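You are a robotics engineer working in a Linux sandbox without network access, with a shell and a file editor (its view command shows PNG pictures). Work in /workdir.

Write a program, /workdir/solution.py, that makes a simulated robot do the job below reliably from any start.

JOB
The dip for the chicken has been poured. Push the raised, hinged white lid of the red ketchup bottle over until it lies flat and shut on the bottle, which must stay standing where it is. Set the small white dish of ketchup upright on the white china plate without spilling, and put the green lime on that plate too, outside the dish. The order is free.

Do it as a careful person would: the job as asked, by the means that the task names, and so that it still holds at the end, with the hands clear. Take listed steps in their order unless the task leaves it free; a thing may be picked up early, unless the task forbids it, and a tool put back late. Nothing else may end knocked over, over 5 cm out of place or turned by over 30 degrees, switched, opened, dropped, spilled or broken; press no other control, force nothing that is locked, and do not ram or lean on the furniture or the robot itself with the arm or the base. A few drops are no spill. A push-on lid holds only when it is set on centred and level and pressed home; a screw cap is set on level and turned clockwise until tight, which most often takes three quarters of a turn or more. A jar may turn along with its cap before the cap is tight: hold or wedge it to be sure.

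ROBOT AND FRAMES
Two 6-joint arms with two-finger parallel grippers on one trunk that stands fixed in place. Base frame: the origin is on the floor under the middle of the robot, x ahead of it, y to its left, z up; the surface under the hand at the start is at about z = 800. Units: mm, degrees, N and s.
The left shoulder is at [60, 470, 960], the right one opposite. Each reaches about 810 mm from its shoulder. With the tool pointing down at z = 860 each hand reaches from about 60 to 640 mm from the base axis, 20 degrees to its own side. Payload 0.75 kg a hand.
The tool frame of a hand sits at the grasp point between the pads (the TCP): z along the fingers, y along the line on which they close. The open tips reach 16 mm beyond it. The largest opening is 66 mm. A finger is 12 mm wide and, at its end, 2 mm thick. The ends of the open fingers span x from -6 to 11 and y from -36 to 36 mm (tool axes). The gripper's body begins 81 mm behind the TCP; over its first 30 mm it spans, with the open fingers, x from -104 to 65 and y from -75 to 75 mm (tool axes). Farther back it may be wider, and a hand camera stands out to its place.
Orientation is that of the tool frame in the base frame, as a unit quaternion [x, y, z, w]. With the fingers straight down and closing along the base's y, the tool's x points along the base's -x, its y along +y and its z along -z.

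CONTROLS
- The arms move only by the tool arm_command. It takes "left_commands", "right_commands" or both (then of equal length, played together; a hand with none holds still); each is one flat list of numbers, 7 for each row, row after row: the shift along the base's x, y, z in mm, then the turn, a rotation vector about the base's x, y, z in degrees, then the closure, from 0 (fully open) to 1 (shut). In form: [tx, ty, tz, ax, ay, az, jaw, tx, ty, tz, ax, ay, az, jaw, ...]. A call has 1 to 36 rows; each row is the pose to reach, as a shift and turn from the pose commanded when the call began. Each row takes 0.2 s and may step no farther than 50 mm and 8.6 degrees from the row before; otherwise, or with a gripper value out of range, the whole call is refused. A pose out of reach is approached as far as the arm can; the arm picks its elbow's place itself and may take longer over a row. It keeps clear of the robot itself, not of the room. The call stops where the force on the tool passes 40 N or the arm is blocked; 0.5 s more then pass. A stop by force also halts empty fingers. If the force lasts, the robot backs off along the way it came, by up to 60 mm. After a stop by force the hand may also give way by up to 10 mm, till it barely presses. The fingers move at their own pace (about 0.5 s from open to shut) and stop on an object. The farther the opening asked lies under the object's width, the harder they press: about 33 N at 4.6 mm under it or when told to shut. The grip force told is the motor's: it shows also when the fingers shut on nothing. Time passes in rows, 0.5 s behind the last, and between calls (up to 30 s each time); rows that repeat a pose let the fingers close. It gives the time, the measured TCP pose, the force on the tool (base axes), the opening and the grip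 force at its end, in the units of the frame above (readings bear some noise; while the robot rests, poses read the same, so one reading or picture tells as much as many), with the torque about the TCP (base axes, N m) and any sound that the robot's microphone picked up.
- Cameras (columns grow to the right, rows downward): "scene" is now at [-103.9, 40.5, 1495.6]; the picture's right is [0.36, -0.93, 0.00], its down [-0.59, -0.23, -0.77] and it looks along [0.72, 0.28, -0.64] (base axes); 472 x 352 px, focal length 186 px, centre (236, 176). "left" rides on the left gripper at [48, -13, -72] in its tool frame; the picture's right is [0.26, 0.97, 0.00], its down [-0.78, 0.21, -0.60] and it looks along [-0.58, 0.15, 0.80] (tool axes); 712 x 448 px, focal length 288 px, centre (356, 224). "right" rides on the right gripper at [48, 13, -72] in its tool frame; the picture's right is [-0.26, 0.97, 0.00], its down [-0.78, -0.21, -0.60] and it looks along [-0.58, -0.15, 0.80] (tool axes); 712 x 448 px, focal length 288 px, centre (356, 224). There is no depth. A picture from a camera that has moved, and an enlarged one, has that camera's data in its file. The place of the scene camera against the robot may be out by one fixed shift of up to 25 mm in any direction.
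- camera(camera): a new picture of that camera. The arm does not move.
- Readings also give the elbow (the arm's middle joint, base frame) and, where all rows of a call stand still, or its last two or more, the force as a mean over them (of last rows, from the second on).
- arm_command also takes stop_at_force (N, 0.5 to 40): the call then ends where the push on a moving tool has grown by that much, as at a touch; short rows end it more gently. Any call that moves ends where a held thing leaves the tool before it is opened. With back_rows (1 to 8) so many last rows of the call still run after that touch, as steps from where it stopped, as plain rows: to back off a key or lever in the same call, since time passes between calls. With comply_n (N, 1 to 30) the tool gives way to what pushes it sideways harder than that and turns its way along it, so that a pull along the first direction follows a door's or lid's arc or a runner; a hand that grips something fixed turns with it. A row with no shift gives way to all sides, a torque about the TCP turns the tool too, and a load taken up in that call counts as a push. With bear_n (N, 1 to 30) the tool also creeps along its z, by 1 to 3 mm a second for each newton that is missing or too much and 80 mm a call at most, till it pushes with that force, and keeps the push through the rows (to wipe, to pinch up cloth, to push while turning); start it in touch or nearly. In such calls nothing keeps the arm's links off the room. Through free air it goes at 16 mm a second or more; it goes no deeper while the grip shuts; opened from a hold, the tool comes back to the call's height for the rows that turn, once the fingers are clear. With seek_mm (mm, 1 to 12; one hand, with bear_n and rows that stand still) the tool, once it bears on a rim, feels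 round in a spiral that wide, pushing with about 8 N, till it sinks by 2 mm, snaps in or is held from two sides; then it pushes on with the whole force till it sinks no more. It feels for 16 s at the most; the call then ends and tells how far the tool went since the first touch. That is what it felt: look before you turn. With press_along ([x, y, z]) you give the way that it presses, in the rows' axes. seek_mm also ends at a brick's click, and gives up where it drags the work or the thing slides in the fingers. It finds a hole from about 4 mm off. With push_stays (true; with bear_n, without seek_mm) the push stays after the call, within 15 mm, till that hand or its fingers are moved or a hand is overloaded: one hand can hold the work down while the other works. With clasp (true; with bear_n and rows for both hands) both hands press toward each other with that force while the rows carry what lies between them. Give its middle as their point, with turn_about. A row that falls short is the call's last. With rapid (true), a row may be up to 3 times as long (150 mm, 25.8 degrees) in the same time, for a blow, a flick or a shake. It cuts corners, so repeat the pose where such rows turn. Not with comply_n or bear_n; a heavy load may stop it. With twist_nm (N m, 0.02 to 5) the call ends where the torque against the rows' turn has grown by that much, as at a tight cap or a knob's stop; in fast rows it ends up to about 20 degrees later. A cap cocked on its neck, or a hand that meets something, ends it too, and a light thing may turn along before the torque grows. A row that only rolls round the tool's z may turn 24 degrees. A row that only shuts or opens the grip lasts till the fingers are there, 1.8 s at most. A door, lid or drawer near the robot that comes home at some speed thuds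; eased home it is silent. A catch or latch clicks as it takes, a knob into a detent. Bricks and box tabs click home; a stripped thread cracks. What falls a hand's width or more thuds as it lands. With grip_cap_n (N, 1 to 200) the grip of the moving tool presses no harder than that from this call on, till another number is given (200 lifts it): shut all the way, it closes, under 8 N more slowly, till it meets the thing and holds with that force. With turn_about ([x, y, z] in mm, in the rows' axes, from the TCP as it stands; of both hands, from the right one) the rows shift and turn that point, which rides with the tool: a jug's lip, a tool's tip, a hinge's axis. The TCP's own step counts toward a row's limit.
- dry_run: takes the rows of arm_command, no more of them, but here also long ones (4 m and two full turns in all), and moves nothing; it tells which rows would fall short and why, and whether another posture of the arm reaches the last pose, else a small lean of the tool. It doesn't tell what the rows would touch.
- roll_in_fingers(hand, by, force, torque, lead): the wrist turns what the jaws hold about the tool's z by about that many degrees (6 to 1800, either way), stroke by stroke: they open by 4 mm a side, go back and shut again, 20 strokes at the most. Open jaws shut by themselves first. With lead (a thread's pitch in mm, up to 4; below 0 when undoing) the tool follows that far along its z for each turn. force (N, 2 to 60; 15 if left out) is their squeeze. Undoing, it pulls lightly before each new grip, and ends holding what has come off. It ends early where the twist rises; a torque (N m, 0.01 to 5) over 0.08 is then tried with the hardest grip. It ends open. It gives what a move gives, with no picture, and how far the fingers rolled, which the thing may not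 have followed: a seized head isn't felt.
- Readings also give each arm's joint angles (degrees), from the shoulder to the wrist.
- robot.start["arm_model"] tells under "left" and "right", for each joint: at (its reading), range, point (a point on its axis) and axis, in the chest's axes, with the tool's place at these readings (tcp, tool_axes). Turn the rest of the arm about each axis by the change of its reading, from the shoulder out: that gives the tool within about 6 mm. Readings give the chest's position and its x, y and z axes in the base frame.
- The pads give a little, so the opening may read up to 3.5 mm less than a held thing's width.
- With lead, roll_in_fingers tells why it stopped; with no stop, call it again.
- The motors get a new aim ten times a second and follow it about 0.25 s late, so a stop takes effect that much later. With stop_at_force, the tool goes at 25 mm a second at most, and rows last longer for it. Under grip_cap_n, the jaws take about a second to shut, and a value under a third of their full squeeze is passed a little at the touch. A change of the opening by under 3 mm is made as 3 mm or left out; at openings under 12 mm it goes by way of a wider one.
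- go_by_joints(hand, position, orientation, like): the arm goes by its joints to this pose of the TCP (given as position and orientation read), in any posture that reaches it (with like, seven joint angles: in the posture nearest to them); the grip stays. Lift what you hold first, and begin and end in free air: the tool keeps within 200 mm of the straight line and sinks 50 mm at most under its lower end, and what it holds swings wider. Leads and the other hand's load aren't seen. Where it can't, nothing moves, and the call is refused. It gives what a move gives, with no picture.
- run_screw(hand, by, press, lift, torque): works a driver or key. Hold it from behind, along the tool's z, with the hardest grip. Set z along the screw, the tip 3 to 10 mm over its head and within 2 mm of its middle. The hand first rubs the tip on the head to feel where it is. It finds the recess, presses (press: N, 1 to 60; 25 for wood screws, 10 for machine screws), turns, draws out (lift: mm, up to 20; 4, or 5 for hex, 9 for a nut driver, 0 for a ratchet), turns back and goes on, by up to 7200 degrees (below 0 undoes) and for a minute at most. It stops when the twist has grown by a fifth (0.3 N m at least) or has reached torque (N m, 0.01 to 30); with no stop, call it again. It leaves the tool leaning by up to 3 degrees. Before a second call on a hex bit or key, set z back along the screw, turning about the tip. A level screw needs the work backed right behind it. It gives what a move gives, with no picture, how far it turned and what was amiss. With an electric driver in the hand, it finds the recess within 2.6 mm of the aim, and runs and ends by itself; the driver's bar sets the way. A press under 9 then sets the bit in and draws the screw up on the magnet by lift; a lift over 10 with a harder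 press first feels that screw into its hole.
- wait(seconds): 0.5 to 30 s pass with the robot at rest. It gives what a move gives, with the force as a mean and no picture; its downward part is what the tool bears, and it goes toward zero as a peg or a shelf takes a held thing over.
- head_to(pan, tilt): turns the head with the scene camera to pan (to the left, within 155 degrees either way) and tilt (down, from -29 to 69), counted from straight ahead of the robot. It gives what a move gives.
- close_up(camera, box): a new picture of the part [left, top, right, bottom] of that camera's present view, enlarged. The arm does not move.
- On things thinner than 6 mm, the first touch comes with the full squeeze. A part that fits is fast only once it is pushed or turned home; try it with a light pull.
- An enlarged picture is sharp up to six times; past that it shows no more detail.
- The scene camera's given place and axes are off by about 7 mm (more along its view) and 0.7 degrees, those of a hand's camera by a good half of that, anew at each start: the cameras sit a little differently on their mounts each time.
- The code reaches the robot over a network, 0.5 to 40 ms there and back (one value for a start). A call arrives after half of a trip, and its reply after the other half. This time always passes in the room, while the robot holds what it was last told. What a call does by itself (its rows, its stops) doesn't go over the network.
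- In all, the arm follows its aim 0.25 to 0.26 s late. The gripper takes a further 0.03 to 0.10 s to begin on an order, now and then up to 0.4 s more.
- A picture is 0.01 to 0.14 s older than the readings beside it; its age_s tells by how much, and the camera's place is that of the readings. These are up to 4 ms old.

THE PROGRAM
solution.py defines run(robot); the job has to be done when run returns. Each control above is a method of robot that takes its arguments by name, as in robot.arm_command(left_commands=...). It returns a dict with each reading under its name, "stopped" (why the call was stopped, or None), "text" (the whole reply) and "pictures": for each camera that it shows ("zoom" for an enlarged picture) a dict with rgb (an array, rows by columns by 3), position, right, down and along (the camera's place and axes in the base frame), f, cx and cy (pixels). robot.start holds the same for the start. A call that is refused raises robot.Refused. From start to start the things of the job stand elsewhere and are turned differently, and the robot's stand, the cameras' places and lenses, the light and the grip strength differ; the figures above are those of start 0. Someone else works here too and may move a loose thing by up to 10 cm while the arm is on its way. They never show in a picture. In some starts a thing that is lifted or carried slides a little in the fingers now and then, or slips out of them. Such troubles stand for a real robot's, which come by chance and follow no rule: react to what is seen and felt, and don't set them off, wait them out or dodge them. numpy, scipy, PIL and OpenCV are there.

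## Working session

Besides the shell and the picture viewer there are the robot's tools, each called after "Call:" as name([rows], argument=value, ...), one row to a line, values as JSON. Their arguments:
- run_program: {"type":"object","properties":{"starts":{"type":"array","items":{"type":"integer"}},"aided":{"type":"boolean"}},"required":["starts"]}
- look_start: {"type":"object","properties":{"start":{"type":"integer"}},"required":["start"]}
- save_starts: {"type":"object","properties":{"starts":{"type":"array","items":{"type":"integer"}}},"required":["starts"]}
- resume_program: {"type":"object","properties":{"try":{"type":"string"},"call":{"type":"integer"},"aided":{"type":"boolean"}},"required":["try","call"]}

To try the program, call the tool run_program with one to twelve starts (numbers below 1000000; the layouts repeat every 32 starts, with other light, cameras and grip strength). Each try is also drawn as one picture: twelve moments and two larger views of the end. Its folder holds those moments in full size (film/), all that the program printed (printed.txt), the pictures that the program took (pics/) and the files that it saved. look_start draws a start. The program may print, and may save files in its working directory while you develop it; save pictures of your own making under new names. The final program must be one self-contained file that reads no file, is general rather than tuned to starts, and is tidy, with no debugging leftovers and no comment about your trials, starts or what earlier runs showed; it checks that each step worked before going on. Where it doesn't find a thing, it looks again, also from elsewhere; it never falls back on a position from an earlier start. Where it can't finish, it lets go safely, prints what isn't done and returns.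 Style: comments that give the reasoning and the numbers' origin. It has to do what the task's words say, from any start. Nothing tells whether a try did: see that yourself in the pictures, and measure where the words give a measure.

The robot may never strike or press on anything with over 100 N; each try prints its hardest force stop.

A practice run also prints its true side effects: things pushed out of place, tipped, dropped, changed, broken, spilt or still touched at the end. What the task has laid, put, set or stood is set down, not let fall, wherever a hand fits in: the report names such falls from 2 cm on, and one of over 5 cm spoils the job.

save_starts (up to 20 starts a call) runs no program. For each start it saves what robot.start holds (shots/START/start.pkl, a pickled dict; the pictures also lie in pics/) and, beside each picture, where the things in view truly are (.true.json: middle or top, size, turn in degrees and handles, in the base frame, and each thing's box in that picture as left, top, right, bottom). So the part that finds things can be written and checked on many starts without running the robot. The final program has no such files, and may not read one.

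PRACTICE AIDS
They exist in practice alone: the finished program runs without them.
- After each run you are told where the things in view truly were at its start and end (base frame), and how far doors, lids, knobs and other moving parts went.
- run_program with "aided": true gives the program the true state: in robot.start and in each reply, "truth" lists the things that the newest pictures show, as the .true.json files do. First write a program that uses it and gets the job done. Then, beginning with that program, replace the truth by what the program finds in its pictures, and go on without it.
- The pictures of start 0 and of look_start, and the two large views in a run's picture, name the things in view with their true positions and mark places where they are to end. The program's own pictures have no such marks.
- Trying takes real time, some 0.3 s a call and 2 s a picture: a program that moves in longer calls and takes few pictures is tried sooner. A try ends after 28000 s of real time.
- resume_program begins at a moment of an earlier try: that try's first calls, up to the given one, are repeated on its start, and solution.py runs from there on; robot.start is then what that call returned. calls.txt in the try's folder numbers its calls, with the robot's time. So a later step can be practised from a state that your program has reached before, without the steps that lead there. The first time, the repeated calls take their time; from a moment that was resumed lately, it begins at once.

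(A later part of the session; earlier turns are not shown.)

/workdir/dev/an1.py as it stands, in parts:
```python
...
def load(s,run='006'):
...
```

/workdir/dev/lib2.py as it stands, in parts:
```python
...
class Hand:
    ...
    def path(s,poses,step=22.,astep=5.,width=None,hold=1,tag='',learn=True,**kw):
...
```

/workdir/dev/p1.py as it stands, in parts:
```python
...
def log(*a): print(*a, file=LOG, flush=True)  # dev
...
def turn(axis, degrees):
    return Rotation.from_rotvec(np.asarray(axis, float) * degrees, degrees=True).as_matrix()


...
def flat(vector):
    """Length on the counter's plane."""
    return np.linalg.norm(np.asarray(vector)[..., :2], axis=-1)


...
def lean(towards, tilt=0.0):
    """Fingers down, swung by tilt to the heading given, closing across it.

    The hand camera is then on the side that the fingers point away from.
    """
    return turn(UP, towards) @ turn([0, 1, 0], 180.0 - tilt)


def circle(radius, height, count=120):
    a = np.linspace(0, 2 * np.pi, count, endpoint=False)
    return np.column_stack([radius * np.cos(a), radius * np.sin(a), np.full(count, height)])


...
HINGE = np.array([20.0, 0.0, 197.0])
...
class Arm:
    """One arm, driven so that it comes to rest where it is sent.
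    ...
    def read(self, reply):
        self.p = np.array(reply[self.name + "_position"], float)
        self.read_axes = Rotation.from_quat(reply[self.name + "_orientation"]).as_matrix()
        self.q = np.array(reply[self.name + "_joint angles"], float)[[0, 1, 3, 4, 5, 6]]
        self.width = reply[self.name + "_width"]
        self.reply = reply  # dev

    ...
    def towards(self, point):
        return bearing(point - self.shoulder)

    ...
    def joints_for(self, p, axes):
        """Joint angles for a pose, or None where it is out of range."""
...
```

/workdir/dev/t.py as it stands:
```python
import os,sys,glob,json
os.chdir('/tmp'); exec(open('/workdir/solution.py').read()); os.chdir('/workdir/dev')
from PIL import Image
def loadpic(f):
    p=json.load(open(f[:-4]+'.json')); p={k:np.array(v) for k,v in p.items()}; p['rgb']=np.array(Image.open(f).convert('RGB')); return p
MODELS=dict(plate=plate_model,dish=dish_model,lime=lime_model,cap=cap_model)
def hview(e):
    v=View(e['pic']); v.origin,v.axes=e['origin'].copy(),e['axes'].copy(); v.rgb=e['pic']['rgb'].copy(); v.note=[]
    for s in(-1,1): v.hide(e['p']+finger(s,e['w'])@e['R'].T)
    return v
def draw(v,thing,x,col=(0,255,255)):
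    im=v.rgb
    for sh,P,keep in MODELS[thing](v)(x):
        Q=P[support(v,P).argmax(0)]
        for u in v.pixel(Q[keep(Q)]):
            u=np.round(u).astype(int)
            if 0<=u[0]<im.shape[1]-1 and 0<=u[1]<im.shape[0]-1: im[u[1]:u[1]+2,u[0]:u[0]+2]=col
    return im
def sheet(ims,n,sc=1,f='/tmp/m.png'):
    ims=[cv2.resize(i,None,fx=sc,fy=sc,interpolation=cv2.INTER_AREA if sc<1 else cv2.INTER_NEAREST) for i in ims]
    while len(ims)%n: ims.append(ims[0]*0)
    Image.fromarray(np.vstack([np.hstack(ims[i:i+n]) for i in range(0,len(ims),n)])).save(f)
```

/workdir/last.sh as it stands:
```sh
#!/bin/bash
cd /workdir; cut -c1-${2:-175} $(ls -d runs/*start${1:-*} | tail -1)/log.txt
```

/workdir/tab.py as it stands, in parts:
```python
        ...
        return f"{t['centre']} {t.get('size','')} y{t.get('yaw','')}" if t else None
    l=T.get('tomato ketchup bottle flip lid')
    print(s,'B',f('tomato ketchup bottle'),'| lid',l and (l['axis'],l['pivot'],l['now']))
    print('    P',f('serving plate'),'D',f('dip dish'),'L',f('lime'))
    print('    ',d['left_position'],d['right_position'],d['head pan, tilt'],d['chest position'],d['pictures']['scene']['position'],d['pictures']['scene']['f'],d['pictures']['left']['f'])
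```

```bash
cd /workdir; ./last.sh 1 130 | sed -n '12,200p' | sed 's/ q \[.*//'
```

```text
  t=8.6 to [390.2 239.4 942.6] err [-0.2 -0.1  0.2] [-0.  -0.   0.1] F [ 12.6 -10.    0.3] w 43.9
mount [ 0.4  1.2 -2.2] [-0.1 -0.   0.   0.1 -0.1  0.1  0.   0.  -0.  -0. ]
see plate #3 [434.8 183.6 802.9  -0.1  -0.1] 51 51 
level [ 2.7 -1.3 -0. ]
choose look at the cap 0 6.68
  t=12.2 to [ 364.9   69.  1091.3] err [0.3 0.8 3.1] [-0.5 -0.3  0.1] F [ 3.1 -3.5 -2.3] w 66.1
see cap #4 [402.6   1.2 800.    2.5 110. ] 131 144 
choose look at the cap 3 11.39
  t=14.2 to [ 377.8   37.5 1085.4] err [-0.6  0.3 -0.6] [ 0.  0. -0.] F [ 11.5 -11.2   4. ] w 66.1
see cap #5 [402.2   3.2 801.7   2.9 110.9] 132 144 
lid tilt 44
  t=16.0 to [ 463.3   12.2 1081.7] err [0.5 0.2 1.2] [-0.2 -0.3  0.2] F [-12.9  13.1  -5.5] w 0.0
  t=17.9 to [ 463.3   12.2 1028.1] err [1.3 1.7 2.3] [-0.  -0.  -0.1] F [ 1.3 -2.5  7.6] w 0.0
      TRUE bottle [397, 7, 898] y-90 t2 | ip lid [429, 7, 1013] ang 123.0
  t=23.1 to [ 387.9    8.8 1030.7] err [ 0.   0.3 -2.8] [0.2 0.3 0.2] F [ 13.2 -14.8   2.8] w 0.0
  t=24.4 to [ 387.9    8.8 1019.7] err [-1.  -0.  -0.4] [-0.1 -0.1 -0.3] F [ 0.7 -0.7  5.8] w 0.0
press 2 [ 386.9    9.9 1011.5] [-1.4  2.3  1.5] 
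      TRUE bottle [279, 2, 826] y-88 t90 | ip lid [163, -4, 857] ang 114.2
press 4 [ 385.9   10.5 1003.4] [-2.   2.8  1.8] 
  t=29.7 to [ 387.9    8.8 1059.7] err [0.5 0.5 0.9] [-0.1 -0.   0.2] F [-0.3 -1.1 -9. ] w 0.0
choose look at the cap 0 6.57
  t=32.3 to [ 373.9   46.  1070.6] err [ 0.4 -1.2 -0.9] [-0.2  0.1 -0.1] F [-11.6  11.7  -6.4] w 66.1
see cap #7 [374.2  29.7 833.9   3.7  19.8] 18 90 
see cap #7 [334.9  35.5 816.8   2.9  18.7] 9 49 searched
see cap #7 [383.5  42.6 842.8 121.2 117.8] 36 93 
see cap #7 [337.8  32.  803.2 -19.9  75.2] 43 110 searched
  t=38.8 to [ 300.  400. 1100.] err [ 0.3  1.  -1.3] [ 0.1 -0.1 -0.1] F [10.3 -4.7  6. ] w 66.1
survey bottle [209.   5. 800.] 0.8
choose look at the cap 0 6.53
  t=44.5 to [ 195.7   54.6 1068.9] err [-0.9 -0.7 -1.3] [ 0.1  0.1 -0.2] F [-4.8 11.3 -4.6] w 66.1
see cap #8 [214.3  17.7 813.7   3.7   7.3] 14 81 
see cap #8 [214.1  72.9 804.6  21.5  61.1] 32 96 searched
see cap #8 [237.5 -59.3 729.1  -6.6  57.1] 50 135 
see cap #8 [221.1  67.6 809.5  14.9  57.7] 42 130 searched
  t=50.8 to [ 300.  400. 1100.] err [-0.6  0.7  0.8] [-0.1 -0.1  0. ] F [11.1 -5.1  5.3] w 66.1
survey bottle [209.   5. 800.] 0.8
choose look at the cap 0 6.53
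  t=56.5 to [ 195.7   54.6 1068.9] err [0.3 0.  0.9] [-0.1 -0.3  0. ] F [-2.7 10.3 -2. ] w 66.1
see cap #9 [205.   19.1 814.4   2.8  24.6] 5 98 
see cap #9 [200.1  89.4 823.8   3.4  31.5] 12 53 searched
see cap #9 [220.3  -2.8 790.6 -12.1  45.3] 27 131 
see cap #9 [220.1  66.7 781.9 -40.   47. ] 45 98 searched
  t=62.2 to [ 300.  400. 1100.] err [ 0.  -0.3  0.3] [-0.  -0.1 -0.1] F [11.3 -4.6  4.7] w 66.1
survey bottle [209.   5. 800.] 0.8
choose look at the cap 0 6.53
  t=67.8 to [ 195.7   54.6 1068.9] err [-0.   0.5 -0.1] [-0.   0.3  0.2] F [-3.4 12.1 -4.9] w 66.1
see cap #10 [215.   24.8 817.6   3.2  -3.7] 8 75 
see cap #10 [211.6  77.1 798.2  -2.1  74.2] 29 113 searched
see cap #10 [216.8 -10.2 773.3 135.  117.2] 41 104 
see cap #10 [221.6  67.1 808.3  17.1  65.8] 42 140 searched
SETBACK shut_lid could not get a good look at the bottle
choose look at the cap 0 6.53
  t=70.1 to [ 195.7   54.6 1068.9] err [-0.   0.   0.4] [-0.1  0.2  0.2] F [-3.3 11.3 -2.8] w 66.1
see cap #11 [217.5  -0.6 796.8   3.2  11.8] 13 84 
see cap #11 [214.5  73.7 792.4  -3.   59.6] 38 106 searched
see cap #11 [225.8 -41.4 749.2 -22.9  69.1] 32 144 
see cap #11 [260.4  50.4 745.8  -5.8  56.9] 47 144 searched
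  t=75.7 to [ 300.  400. 1100.] err [ 0.1 -0.2  0.4] [ 0.1 -0.1 -0.1] F [10.9 -4.1  5.4] w 66.1
survey bottle [209.   5. 800.] 0.8
choose look at the cap 0 6.53
  t=81.3 to [ 195.7   54.6 1068.9] err [0.3 0.1 0.1] [-0.3  0.   0.4] F [-4.4 11.2 -4.5] w 66.1
see cap #12 [220.2  20.7 802.4   3.3   4. ] 20 80 
see cap #12 [206.8  83.5 811.5  -4.5  36.2] 25 59 searched
see cap #12 [225.8 -39.6 752.6   5.3  89.7] 28 139 
see cap #12 [221.6  68.1 809.9  15.2  57.6] 48 130 searched
  t=86.7 to [ 300.  400. 1100.] err [-0.1  0.3  0.2] [-0.2  0.1  0.3] F [ 9.7 -4.   4.6] w 66.1
survey bottle [209.   5. 800.] 0.8
choose look at the cap 0 6.53
  t=92.5 to [ 195.7   54.6 1068.9] err [-0.6  0.2  0.2] [ 0.1 -0.  -0. ] F [-2.8 12.1 -4.1] w 66.1
see cap #13 [198.   59.3 853.4   2.5   9.8] 6 83 
see cap #13 [204.7  84.9 814.8   3.1  37.6] 14 59 searched
see cap #13 [228.8 -17.1 771.  157.5 118.1] 37 115 
see cap #13 [221.4  64.4 776.4 -32.5  54.4] 45 109 searched
  t=98.3 to [ 300.  400. 1100.] err [ 0.2 -0.5 -0.9] [ 0.1 -0.1 -0.2] F [10.8 -3.7  5.3] w 66.1
survey bottle [209.   5. 800.] 0.8
choose look at the cap 0 6.53
  t=103.9 to [ 195.7   54.6 1068.9] err [ 0.5 -0.8 -0.3] [ 0.2  0.1 -0.1] F [-3.4 12.4 -4. ] w 66.1
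see cap #14 [220.4  -0.1 797.2   2.7  -5.4] 12 75 
see cap #14 [208.7  81.  808.7   0.1  43.6] 17 66 searched
see cap #14 [232.2 -46.4 743.1  -1.6  78. ] 34 144 
see cap #14 [258.1  51.7 754.2  -1.7  51.5] 51 133 searched
SETBACK shut_lid could not get a good look at the bottle
choose look at the cap 0 6.53
  t=106.3 to [ 195.7   54.6 1068.9] err [-0.6 -0.3  0.3] [-0.  -0.1 -0.4] F [  6.2 -14.2   5.6] w 66.1
see cap #15 [202.   53.9 857.8   1.7   4.3] 13 70 
see cap #15 [206.5  83.6 812.2  -4.   36.7] 18 59 searched
see cap #15 [221.6  -0.7 784.1  48.1 119.5] 38 123 
see cap #15 [221.   68.  811.2  16.6  59.2] 45 130 searched
  t=112.2 to [ 300.  400. 1100.] err [-0.7  0.   0. ] [-0.  -0.3  0.3] F [11.1 -4.4  5.6] w 66.1
survey bottle [209.   5. 800.] 0.8
choose look at the cap 0 6.53
  t=117.8 to [ 195.7   54.6 1068.9] err [-0.8  0.  -0.1] [ 0.   0.  -0.1] F [-2.5 10.2 -3.9] w 66.1
see cap #16 [224.1   2.6 784.8   2.5   1.7] 13 75 
see cap #16 [209.5  79.  806.4   2.5  48.8] 19 60 searched
see cap #16 [231.3 -48.4 743.4   5.1  83.9] 41 140 
see cap #16 [259.1  50.1 750.6  -3.6  53.3] 53 139 searched
  t=123.5 to [ 300.  400. 1100.] err [ 0.   0.3 -0.2] [0.1 0.1 0.4] F [10.9 -3.6  5. ] w 66.1
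survey bottle [209.   5. 800.] 0.8
choose look at the cap 0 6.53
  t=129.3 to [ 195.7   54.6 1068.9] err [1.  0.7 0.1] [-0.2  0.1  0.1] F [-3.3 12.3 -4.7] w 66.1
see cap #17 [198.1  53.9 846.2   2.4  20.3] 7 89 
see cap #17 [209.9  80.  807.3   2.3  46.1] 18 59 searched
see cap #17 [226.3 -35.9 752.5  -4.   83.2] 36 144 
see cap #17 [241.1  68.7 781.3  23.6  60.4] 44 110 searched
  t=134.9 to [ 300.  400. 1100.] err [ 0.3 -1.   0.1] [-0.  -0.2 -0.1] F [10.5 -4.7  4.7] w 66.1
survey bottle [209.   5. 800.] 0.8
choose look at the cap 0 6.53
  t=140.5 to [ 195.7   54.6 1068.9] err [-0.3 -0.2 -0.4] [0.  0.1 0.2] F [-2.9 10.2 -2.9] w 66.1
see cap #18 [220.1 -15.4 785.9   2.4   3.7] 12 75 
see cap #18 [205.2  84.6 814.5   0.7  36. ] 14 58 searched
see cap #18 [224.  -30.7 757.8  77.4 117.9] 31 103 
see cap #18 [219.9  66.8 781.2 -40.5  47.4] 41 98 searched
SETBACK shut_lid could not get a good look at the bottle
choose look at the cap 0 6.53
  t=142.7 to [ 195.7   54.6 1068.9] err [-0.2 -1.1  0.9] [-0.1 -0.2 -0.2] F [ 1.5 -3.7 -3.5] w 66.1
see cap #19 [220.8   1.3 798.6   4.2 -13.3] 14 76 
see cap #19 [209.9  79.6 806.8   0.6  45.3] 26 68 searched
see cap #19 [228.6 -15.9 771.8 160.1 118. ] 29 117 
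see cap #19 [223.8  61.  772.3 -13.9  63.7] 44 118 searched
  t=148.4 to [ 300.  400. 1100.] err [-0.4  0.4 -0.2] [-0.2 -0.2  0. ] F [10.4 -4.3  4.7] w 66.1
survey bottle [209.   5. 800.] 0.8
choose look at the cap 0 6.53
  t=154.0 to [ 195.7   54.6 1068.9] err [ 0.5 -0.6  0.5] [-0.3 -0.   0. ] F [-3.3  9.4 -2.3] w 66.1
see cap #20 [193.7  37.4 792.4   2.8  -7.8] 8 73 
see cap #20 [202.2  87.9 820.3   2.8  28.2] 12 51 searched
see cap #20 [224.4 -13.5 776.3  -9.5  49.1] 32 130 
see cap #20 [222.   63.7 775.1 -31.   56.1] 39 110 searched
  t=159.6 to [ 300.  400. 1100.] err [-0.9  0.9  0.1] [ 0.   0.  -0.2] F [ 9.7 -4.   4.1] w 66.1
survey bottle [209.   5. 800.] 0.8
choose look at the cap 0 6.53
  t=165.2 to [ 195.7   54.6 1068.9] err [-1.5  0.2  0.3] [-0.1  0.1 -0.1] F [-4.7 11.6 -5.9] w 66.1
see cap #21 [224.4 -22.3 775.2   3.   -9.5] 9 75 
see cap #21 [216.6  73.3 794.3   1.9  50.2] 42 92 searched
see cap #21 [221.2   6.4 797.2  69.3 111.9] 37 108 
see cap #21 [216.6  73.3 794.3   1.9  50.2] 42 92 searched
  t=170.8 to [ 300.  400. 1100.] err [0.8 0.6 0.4] [-0.  -0.1  0. ] F [10.4 -3.6  5.8] w 66.1
survey bottle [209.   5. 800.] 0.8
choose look at the cap 0 6.53
  t=176.4 to [ 195.7   54.6 1068.9] err [ 0.7  0.4 -0.5] [0.3 0.  0. ] F [-3.5 12.  -4. ] w 66.1
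see cap #22 [220.7   0.9 797.6   2.8  -8.4] 11 75 
see cap #22 [209.3  80.2 808.1   1.   45.5] 15 58 searched
see cap #22 [225.3 -31.9 757.7  -2.   76.1] 36 144 
see cap #22 [259.   50.8 751.5  -3.   53.5] 57 137 searched
SETBACK shut_lid could not get a good look at the bottle
choose the dish 32 0.06
  t=182.6 to [416.6 370.9 910. ] err [-0.3 -0.5  1.4] [-0.1  0.1 -0. ] F [ 0.9 -0.9  5. ] w 66.1
see dish #23 [426.7 391.8 798.8  -0.9  -0.3] 144 144 
level [ 3.6 -1.  -0. ]
  t=184.2 to [402.3 352.4 863.7] err [0.4 0.8 0.3] [0.1 0.1 0.4] F [2.9 0.3 6.1] w 24.5
see dish #24 [423.  395.8 799.4   0.4  -0.4] 106 118 
level [ 3.1 -0.5 -0. ]
  t=185.8 to [401.7 359.3 840.3] err [-0.1 -0.2  0. ] [ 0.2 -0.1 -0.1] F [ 1.3 -1.5  6.1] w 24.5
see dish #25 [422.1 396.3 799.5   0.2  -0.2] 99 113 
level [ 2.9 -0.4 -0. ]
  t=186.8 to [401.9 361.4 834.8] err [-0.7 -0.2  0.3] [ 0.  -0.1 -0.2] F [ 2.7 -2.3  6.7] w 24.5
grip 0.0 -> 2.7 32.8
      TRUE p dish [429, 397, 815] y147 t0
  t=190.0 to [401.3 362.8 848.7] err [-1.3  0.5 -3.2] [-0.1  0.5 -0.1] F [ -1.4   0.2 -11.4] w 2.5
      TRUE p dish [427, 397, 824] y146 t2
see dish #26 [421.4 396.4 808.7  -0.1   1.8] 64 78 
dish in hand [-2.1 29.4 45.1] up [ 1.8  0.1 57.3]
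carry height 36.0
choose carry the dish 10 0.09
  t=191.6 to [398.9 363.2 874.8] err [-0.3 -0.2 -1.6] [-0.3  0.3  0.1] F [  0.7   1.5 -10.8] w 2.5
  t=195.9 to [427.5 131.  874.8] err [-0.6  0.6  0.1] [-0.  -0.2  0.1] F [-11.8  14.   -1.4] w 2.5
      TRUE p dish [454, 165, 856] y147 t2
see dish #27 [449.9 164.6 839.3  -1.9  -0.3] 47 78 
dish in hand [-2.5 29.6 44.8] up [-0.3  1.9 57.3]
see plate #27 [424.2 185.3 798.   -0.1   0.1] 15 15 
  t=197.9 to [417.4 132.  856.6] err [ 0.1 -0.  -1.5] [-0.2  0.   0. ] F [-0.2  1.7  2. ] w 2.5
      TRUE p dish [445, 166, 837] y147 t1
see dish #28 [439.4 165.5 820.1   1.1   0.7] 50 78 
dish in hand [-1.9 28.7 44.8] up [ 0.7 -1.1 57.3]
see plate #28 [424.5 186.6 797.3  -0.    0.1] 15 15 
  t=199.7 to [418.3 134.7 836.2] err [ 0.3 -0.4  3.5] [-0.  -0.1  0.3] F [  7.2 -11.6  11.5] w 2.5
      TRUE  plate [430, 187, 812] y-90 t0 | p dish [445, 168, 822] y148 t2
see dish #29 [440.6 168.9 805.3   2.5   0.1] 57 80 
dish in hand [-1.  30.3 44.1] up [ 0.1 -2.5 57.2]
see plate #29 [425.  186.8 798.    0.    0.2] 15 15 
grip 18.5 -> 18.5 0.0
      TRUE p dish [446, 168, 821] y148 t0
  t=203.2 to [410.1 124.9 884.3] err [-0.  -0.8  2.7] [-0.1 -0.1  0.1] F [-0.7  1.5 -8.1] w 18.5
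choose the plate 0 0.0
  t=204.2 to [410.1 124.1 905. ] err [-0.3  0.2  1.6] [-0.3 -0.2  0.1] F [ 0.6  1.2 -7.9] w 18.5
  t=206.3 to [373.5 205.2 963. ] err [0.2 0.4 0.3] [-0.1 -0.2  0.2] F [ 12.5 -12.    1.3] w 65.5
      TRUE lime [272, 227, 823] y-135 t0
see plate #30 [429.2 186.1 800.6   0.4   1. ] 59 59 
level [ 2.5 -1.3 -0. ]
see dish #30 [448.8 167.2 807.1  -1.1   0.2] 131 142 
```

```bash
cd /workdir; ls runs/013_start1/film; python - <<'EOF'
import pickle,numpy as np,cv2,glob
from PIL import Image
D=pickle.load(open('runs/013_start1/log.pkl','rb'))
a=D['pics'][5]['pic']['rgb']; b=D['pics'][6]['pic']['rgb']
print([t for t in D['pics'][6]['truth'] if 'ketchup' in t['name']])
print(D['pics'][6]['p'],D['pics'][6]['R'])
Image.fromarray(np.hstack([a,b])).save('/tmp/m.png')
EOF
tail -32 runs/013_start1/log.txt | sed 's/ q \[.*//' | cut -c1-130
```

```text
00_0s.png
01_14s.png
02_40s.png
03_62s.png
04_77s.png
05_98s.png
06_113s.png
07_135s.png
08_160s.png
09_172s.png
10_217s.png
11_243s.png
[{'name': 'tomato ketchup bottle flip lid', 'centre': [429.0, 7.0, 1013.0], 'handles': [[437.0, 7.0, 1033.0]], 'moves': 'turns', 'axis': [0.0, 1.0, 0.0], 'pivot': [415.0, 7.0, 998.0], 'now': 123.0, 'shut_open': [0.0, 150.0]}, {'name': 'tomato ketchup bottle', 'centre': [397.0, 7.0, 898.0], 'size': [82.0, 52.0, 195.0], 'yaw': -90.0, 'tilt': 2, 'foot_top_z': [800.0, 997.0]}]
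[ 464.6   13.9 1030.4] [[-4.73951367e-01  7.51917877e-01  4.58246230e-01]
 [ 5.40859492e-01  6.59256725e-01 -5.22351971e-01]
 [-6.94867694e-01  2.77392647e-04 -7.19137547e-01]]
lime in hand [ 3.  -0.9 28.8] up [ 0.2  1.1 57.3]
carry height 36.0
choose carry the lime 0 0.61
  t=226.2 to [265.4 221.1 866.6] err [-0.4  0.3 -0.3] [0.1 0.1 0.3] F [  0.7   0.5 -10.3] w 44.3
  t=230.5 to [401.2 218.7 866.6] err [0.3 1.1 0.7] [ 0.2 -0.3 -0.1] F [-12.3   7.4  -1.8] w 44.3
      TRUE lime [400, 225, 858] y-49 t1
see lime #34 [399.4 220.4 838.  129.9] 35 55 
lime in hand [ 2.  -1.2 29.3] up [ 0.2  1.1 57.3]
see plate #34 [434.7 185.2 802.4  -0.2  -0.2] 49 49 
  t=231.9 to [403.4 219.8 855.7] err [-1.5  1.3 -1.5] [0.3 0.4 0.3] F [-5.1  1.3  3.5] w 44.3
      TRUE lime [399, 226, 845] y-48 t1
see lime #35 [399.3 222.2 824.9 130.2] 35 55 
lime in hand [ 2.4 -1.2 29.3] up [ 0.2  1.1 57.3]
see plate #35 [435.  185.9 802.6  -0.2  -0.2] 47 47 
  t=233.8 to [404.2 220.  835.4] err [ 2.6 -2.6  4.9] [-0.8 -0.9  0.2] F [ 3.  -3.6  9. ] w 44.3
      TRUE  plate [429, 188, 812] y-90 t0 | bottle [279, 2, 826] y-88 t90 | lime [405, 221, 832] y-48 t24 | p dish [447, 166, 821]
see lime #36 [405.6 218.1 808.9 129.6] 48 55 
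lime in hand [ 1.9 -0.6 31.3] up [ 0.2  1.1 57.3]
see plate #36 [434.  186.7 802.6  -0.2  -0.3] 38 41 
grip 60.3 -> 60.3 0.1
      TRUE ip lid [163, -4, 857] ang 114.2 | lime [405, 221, 832] y-49 t24
  t=237.3 to [404.6 219.2 886.7] err [ 0.3 -1.8  2.5] [-0.3 -0.2 -0. ] F [-0.9  1.4 -9.6] w 60.3
choose the plate 0 0.0
  t=238.2 to [404.9 217.4 905. ] err [-0.1 -0.2 -0.5] [ 0.   0.1 -0.1] F [  0.2   0.2 -10.3] w 60.3
  t=239.9 to [382.3 204.5 967.6] err [ 0.  -0.5  0.7] [-0.4 -0.1  0.2] F [ 2.7 -0.4 -7.2] w 66.1
see plate #37 [430.8 184.6 801.7   0.1  -0. ] 62 62 
level [ 2.4 -1.3 -0. ]
see dish #37 [450.4 163.6 807.7  -1.8   0.1] 130 142 
dish on plate [ 19.7 -20.7   6. ] [ 0.1  1.8 57.3]
see lime #37 [403.2 216.3 809.4 127.7] 72 72 
lime on plate [-27.6  32.1   7.6] 70.78783557721152
  t=242.8 to [ 300.  400. 1100.] err [-0.1 -0.3  0.9] [ 0.  -0.1 -0.2] F [11.  -4.6  5. ] w 66.1
```

View /tmp/m.png

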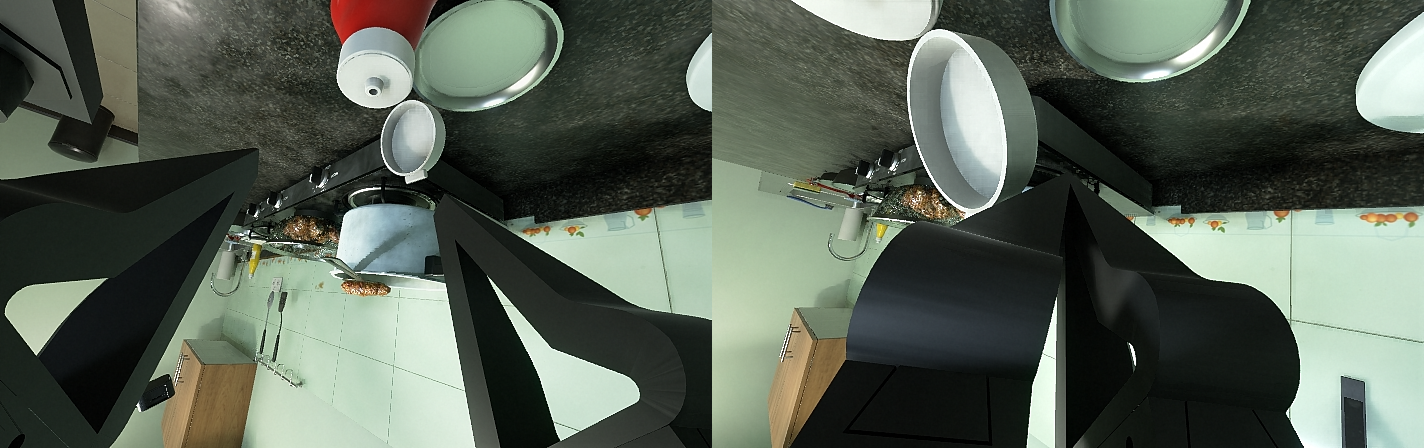

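```bash
cd /workdir/dev; cat > lidsim.py <<'EOF'
from t import *
from scipy.spatial import ConvexHull
class R0: pass
def mkarm():
    r=R0(); r.start=pickle.load(open('../shots/0/start.pkl','rb')); a=Arm.__new__(Arm); a.robot,a.name,a.side=r,'left',1
    a.shoulder=np.array([60,470,960.]); a.level=np.eye(3); return a
arm=mkarm()
B=[]
for s in range(32):
    T={}
    for c in('scene','left','right'):
        for t in json.load(open(f'../shots/{s}/pics/000_{c}.true.json'))['things']: T[t['name']]=t
    B.append(T['tomato ketchup bottle']['centre'][:2]+[800])
B=np.array(B,float)
if __name__=='__main__':
    d=flat(B-arm.shoulder); o=np.argsort(d)
    print([(int(s),int(B[s,0]),int(B[s,1]),int(d[s])) for s in o])
    for s in o[[0,10,20,27,30,31]]:
        print(s,B[s],round(arm.towards(B[s])))
        for tilt in(45,55,62,70,78):
            row=[]
            for h in range(-50,-111,-10):
                ax=lean(h,tilt); tip=B[s]+[62,0,215]
                q=arm.joints_for(tip-ax@[0,33,16],ax)
                row.append('      -      ' if q is None else '%3d %4d %3d '%(q[2],q[3],q[4]))
            print('  ',tilt,'|'.join(row))
EOF
python lidsim.py; python - <<'EOF'
import pickle,numpy as np,cv2
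from PIL import Image
D=pickle.load(open('/workdir/runs/013_start1/log.pkl','rb'))
a=D['pics'][5]['pic']['rgb'][10:200,310:480]
E=pickle.load(open('/workdir/runs/012_start1/log.pkl','rb'))
b=E['pics'][6]['pic']['rgb'][40:230,270:440]
Image.fromarray(cv2.resize(np.hstack([a,b]),None,fx=3.5,fy=3.5,interpolation=cv2.INTER_CUBIC)).save('/tmp/m.png')
EOF
```

```text
Traceback (most recent call last):
  File "/workdir/dev/lidsim.py", line 13, in <module>
    B.append(T['tomato ketchup bottle']['centre'][:2]+[800])
             ~^^^^^^^^^^^^^^^^^^^^^^^^^
KeyError: 'tomato ketchup bottle'
```

View /tmp/m.png

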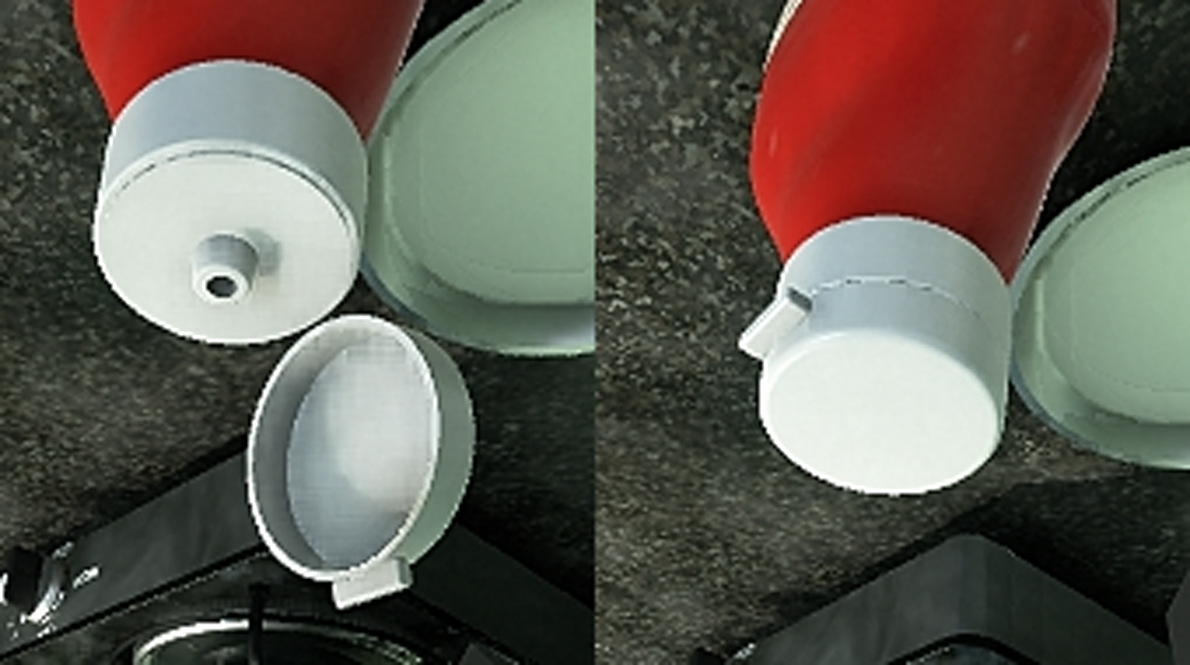

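```bash
cd /workdir/dev; python - <<'EOF'
s=open('lidsim.py').read()
s=s.replace("    B.append(T['tomato ketchup bottle']['centre'][:2]+[800])","    l=T.get('tomato ketchup bottle flip lid')\n    B.append(T['tomato ketchup bottle']['centre'][:2]+[800] if 'tomato ketchup bottle' in T else [l['pivot'][0]-20,l['pivot'][1],800] if l else [400,0,800])\n    if not l: print('no',s)")
open('lidsim.py','w').write(s)
EOF
python lidsim.py
```

```text
[(24, 350, 44, 515), (25, 400, 59, 533), (14, 400, 51, 539), (3, 400, 49, 541), (21, 350, 3, 549), (13, 350, -7, 558), (9, 350, -15, 565), (1, 400, 7, 574), (2, 400, 5, 576), (8, 400, 1, 579), (7, 450, 27, 590), (15, 408, -10, 592), (12, 409, -10, 593), (4, 400, -31, 605), (11, 400, -51, 622), (23, 400, -53, 623), (28, 400, -53, 623), (29, 400, -54, 624), (26, 450, -25, 630), (30, 350, -95, 635), (16, 350, -96, 635), (20, 350, -97, 636), (18, 450, -50, 650), (5, 450, -52, 651), (22, 450, -58, 656), (10, 400, -101, 664), (6, 450, -75, 670), (27, 450, -82, 675), (0, 450, -88, 680), (31, 450, -93, 684), (17, 450, -98, 689), (19, 450, -121, 708)]
24 [350.  44. 800.] -56
   45  94   -7  30 | 95   11  30 | 95   27  35 | 93   37  43 | 89   42  52 | 84   45  61 | 78   45  71 
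   55 104  -19  14 |105   29  15 |104   52  24 |101   59  36 | 97   60  48 | 91   59  59 | 83   57  70 
   62       -      |      -      |109   80  21 |106   77  35 |101   73  47 | 95   69  59 | 86   65  71 
   70       -      |      -      |114  112  25 |111   97  38 |106   87  50 | 98   80  62 | 90   75  73 
   78       -      |      -      |      -      |114  112  44 |109  100  55 |101   90  66 | 92   83  76 
7 [450.  27. 800.] -49
   45  72    3  37 | 72   18  40 | 71   29  46 | 67   36  54 | 60   40  64 | 51   42  75 | 36   43  87 
   55  83    8  19 | 83   35  25 | 81   48  34 | 77   53  46 | 70   54  57 | 60   54  70 | 46   54  82 
   62       -      | 90   61  18 | 87   67  30 | 82   67  43 | 75   65  55 | 65   63  68 | 51   62  81 
   70       -      | 95  105  18 | 93   92  30 | 87   84  43 | 80   78  56 | 69   74  68 | 55   70  81 
   78       -      |      -      | 97  113  36 | 91   99  47 | 83   90  58 | 72   83  70 | 58   79  82 
16 [350. -96. 800.] -63
   45  54  -13  46 | 59   -1  42 | 60   12  43 | 59   23  48 | 55   31  55 | 47   36  65 | 35   39  77 
   55  69  -25  28 | 72   -2  24 | 73   23  26 | 71   40  33 | 67   47  44 | 60   51  56 | 49   52  68 
   62  76  -44  19 | 79   -5  11 | 80   44  16 | 78   59  27 | 74   63  39 | 66   63  52 | 55   62  65 
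   70  82  -91  14 |      -      | 86   99  12 | 84   88  25 | 79   82  38 | 72   77  51 | 61   73  64 
   78       -      |      -      |      -      | 89  114  30 | 84  100  41 | 76   90  53 | 65   84  65 
27 [450. -82. 800.] -55
   45  28   -3  56 | 33    7  54 | 31   17  58 | 22   25  66 |      -      |      -      |      -      
   55  52   -6  32 | 54   13  32 | 53   30  38 | 48   39  47 | 37   44  59 |      -      |      -      
   62  62  -12  19 | 63   24  20 | 62   45  28 | 57   54  40 | 47   56  53 | 29   56  68 |      -      
   70       -      |      -      | 69   75  22 | 64   74  36 | 55   71  49 | 40   68  63 |      -      
   78       -      |      -      | 74  107  24 | 69   95  36 | 61   86  49 | 46   80  62 |      -      
17 [450. -98. 800.] -56
   45       -      |      -      |      -      |      -      |      -      |      -      |      -      
   55  45   -7  36 | 48   11  35 | 46   27  40 | 41   37  49 | 26   42  62 |      -      |      -      
   62  56  -13  22 | 58   19  21 | 57   41  29 | 51   50  40 | 41   54  53 |      -      |      -      
   70       -      |      -      | 65   69  22 | 60   71  35 | 50   69  49 | 32   66  64 |      -      
   78       -      |      -      | 70  104  22 | 65   92  35 | 56   84  48 | 40   79  61 |      -      
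19 [ 450. -121.  800.] -57
   45       -      |      -      |      -      |      -      |      -      |      -      |      -      
   55  30   -8  43 | 35    8  40 | 34   22  44 | 25   32  54 |      -      |      -      |      -      
   62  45  -13  26 | 49   13  25 | 48   35  31 | 42   46  42 | 26   49  56 |      -      |      -      
   70  56  -32  12 | 59   34  11 | 57   61  22 | 52   65  35 | 41   65  49 |      -      |      -      
   78       -      |      -      | 63   98  20 | 58   88  33 | 48   81  47 | 26   75  61 |      -      
```

```bash
cd /workdir/dev; cat > lidsim2.py <<'EOF'
from lidsim import *
import itertools
LP=np.concatenate([circle(20.5,h,180) for h in(196.7,202,207)]+[np.array([[x,y,z] for x in(-25.5,-23) for y in np.linspace(-7,7,8) for z in(196.7,200)])])
def wedges(w,slope):
    out=[]
    for s in(-1,1):
        P=np.array([[x,s*(w/2+y),z] for z,half,th in((16,5.5,2),(-45,18,2+61*slope)) for x in(-half,half) for y in(0,th)]); out.append((ConvexHull(P).equations,P[:4]))
    return out
def gap(th,p,ax,W):
    Rl=turn([0,1,0],th); Q=((HINGE+(LP-HINGE)@Rl.T)-p)@ax; best=(1e9,None)
    for E,tips in W:
        d=(Q@E[:,:3].T+E[:,3]).max(1); k=d.argmin()
        if d[k]<best[0]: best=(d[k],np.hypot(*(LP[k]-HINGE)[[0,2]]))
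        T=(p+tips@ax.T-HINGE)@Rl+HINGE; d=np.maximum(flat(T)-20.5,abs(T[:,2]-201.85)-5.15); k=d.argmin()
        if d[k]<best[0]: best=(d[k],np.hypot(*(T[k]-HINGE)[[0,2]]))
    return best
def settle(th,p,ax,W):
    if gap(th,p,ax,W)[0]>=0: return th,None
    hi=th
    while gap(th,p,ax,W)[0]<0:
        hi=th; th-=3
        if th<-20: return th,0
    lo=th
    for _ in range(12):
        m=(lo+hi)/2
        if gap(m,p,ax,W)[0]<0: hi=m
        else: lo=m
    return lo,gap(lo,p,ax,W)[1]
def sim(path,ax,W,err,th=110.):
    worst=90;g0=gap(th,path[0]+err,ax,W)[0]; tr=[]
    for p in path:
        p=p+err; t2,rho=settle(th,p,ax,W)
        if rho is not None and t2>5:
            if rho==0: return g0,0,t2,tr
            g=[(settle(min(th+8,t2+10),p+.3*e,ax,W)[0]-settle(min(th+8,t2+10),p-.3*e,ax,W)[0])/.6 for e in np.eye(3)]
            a=np.degrees(np.arcsin(min(1,1/(rho*np.radians(np.linalg.norm(g))+1e-9)))); worst=min(worst,a); tr.append((round(t2),round(a),round(rho)))
        th=max(t2,4.8)
    return g0,worst,th,tr
def mkpath(ax,w,R,y0,G,end=20):
    bl=lambda a,g=0:HINGE+turn([0,1,0],a)@[-R,y0,10+g]
    pts=[bl(110,G)]+[bl(a,3) for a in np.arange(110,end-1,-10)]
    pts=np.concatenate([np.linspace(a,b,3,endpoint=False) for a,b in zip(pts,pts[1:])]+[pts[-1:]])
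    return pts-ax@[0,w/2,16]
if __name__=='__main__':
  errs=[np.array(e)*1. for e in itertools.product((-4,4),(-5,5),(-3,3))]
  for w,h,tilt,R,y0,G in[(0,-50,44,30,0,28),(0,-90,68,24,0,32),(0,-90,68,24,6,28),(0,-90,68,18,6,28),(0,-90,76,22,6,28),(0,-80,70,22,6,32),(0,-100,68,22,6,25),(66,-90,68,22,0,18),(66,-80,68,22,0,22)]:
    ax=lean(h,tilt); path=mkpath(ax,w,R,y0,G); res=[sim(path,ax,wedges(w,sl),e) for e in errs for sl in(.45,.6)]
    print(w,h,tilt,R,y0,G,'clear',round(min(r[0] for r in res),1),'alpha',np.round(np.percentile([r[1] for r in res],[0,50,100])),'end',np.round(np.percentile([r[2] for r in res],[0,100])),sim(path,ax,wedges(w,.55),np.zeros(3))[3][::4])
EOF
python lidsim2.py
```

```text
0 -50 44 30 0 28 clear -11.2 alpha [12. 28. 48.] end [10. 24.] [(75, 32, 36), (60, 39, 39), (56, 43, 41), (51, 59, 41), (43, 77, 41), (34, 78, 41), (23, 72, 33)]
0 -90 68 24 0 32 clear 3.7 alpha [40. 43. 47.] end [ 5. 24.] [(101, 43, 34), (75, 54, 20), (63, 53, 23), (53, 90, 26), (44, 64, 28), (34, 48, 30), (25, 55, 32), (14, 67, 25)]
0 -90 68 24 6 28 clear 3.7 alpha [37. 42. 47.] end [ 5. 24.] [(105, 40, 34), (83, 52, 26), (70, 55, 22), (58, 59, 24), (47, 44, 26), (36, 57, 28), (25, 62, 29), (14, 67, 25)]
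0 -90 68 18 6 28 clear 2.0 alpha [32. 42. 48.] end [ 5. 26.] [(100, 49, 28), (77, 52, 22), (65, 54, 16), (52, 61, 18), (42, 46, 20), (32, 59, 22), (23, 58, 24), (12, 59, 20)]
0 -90 76 22 6 28 clear 4.4 alpha [38. 42. 47.] end [ 5. 22.] [(105, 48, 31), (81, 53, 21), (66, 42, 19), (52, 50, 20), (41, 53, 23), (30, 48, 25), (20, 72, 27), (11, 90, 29)]
0 -80 70 22 6 32 clear 1.7 alpha [36. 38. 41.] end [ 5. 22.] [(98, 39, 30), (70, 48, 19), (57, 48, 20), (48, 45, 23), (39, 53, 26), (31, 64, 28), (22, 72, 29), (13, 59, 31)]
0 -100 68 22 6 25 clear 4.5 alpha [41. 44. 53.] end [ 5. 25.] [(108, 42, 32), (88, 57, 31), (78, 58, 21), (64, 63, 22), (51, 51, 24), (39, 54, 25), (27, 63, 22), (14, 64, 23)]
66 -90 68 22 0 18 clear 6.7 alpha [44. 52. 56.] end [ 5. 28.] [(107, 90, 37), (99, 90, 38), (90, 74, 38), (74, 61, 21), (57, 61, 20), (41, 61, 21), (26, 62, 21)]
66 -80 68 22 0 22 clear 8.5 alpha [39. 49. 50.] end [ 5. 27.] [(102, 60, 36), (94, 63, 30), (81, 70, 23), (68, 64, 24), (54, 60, 24), (40, 61, 21), (25, 62, 21)]
```

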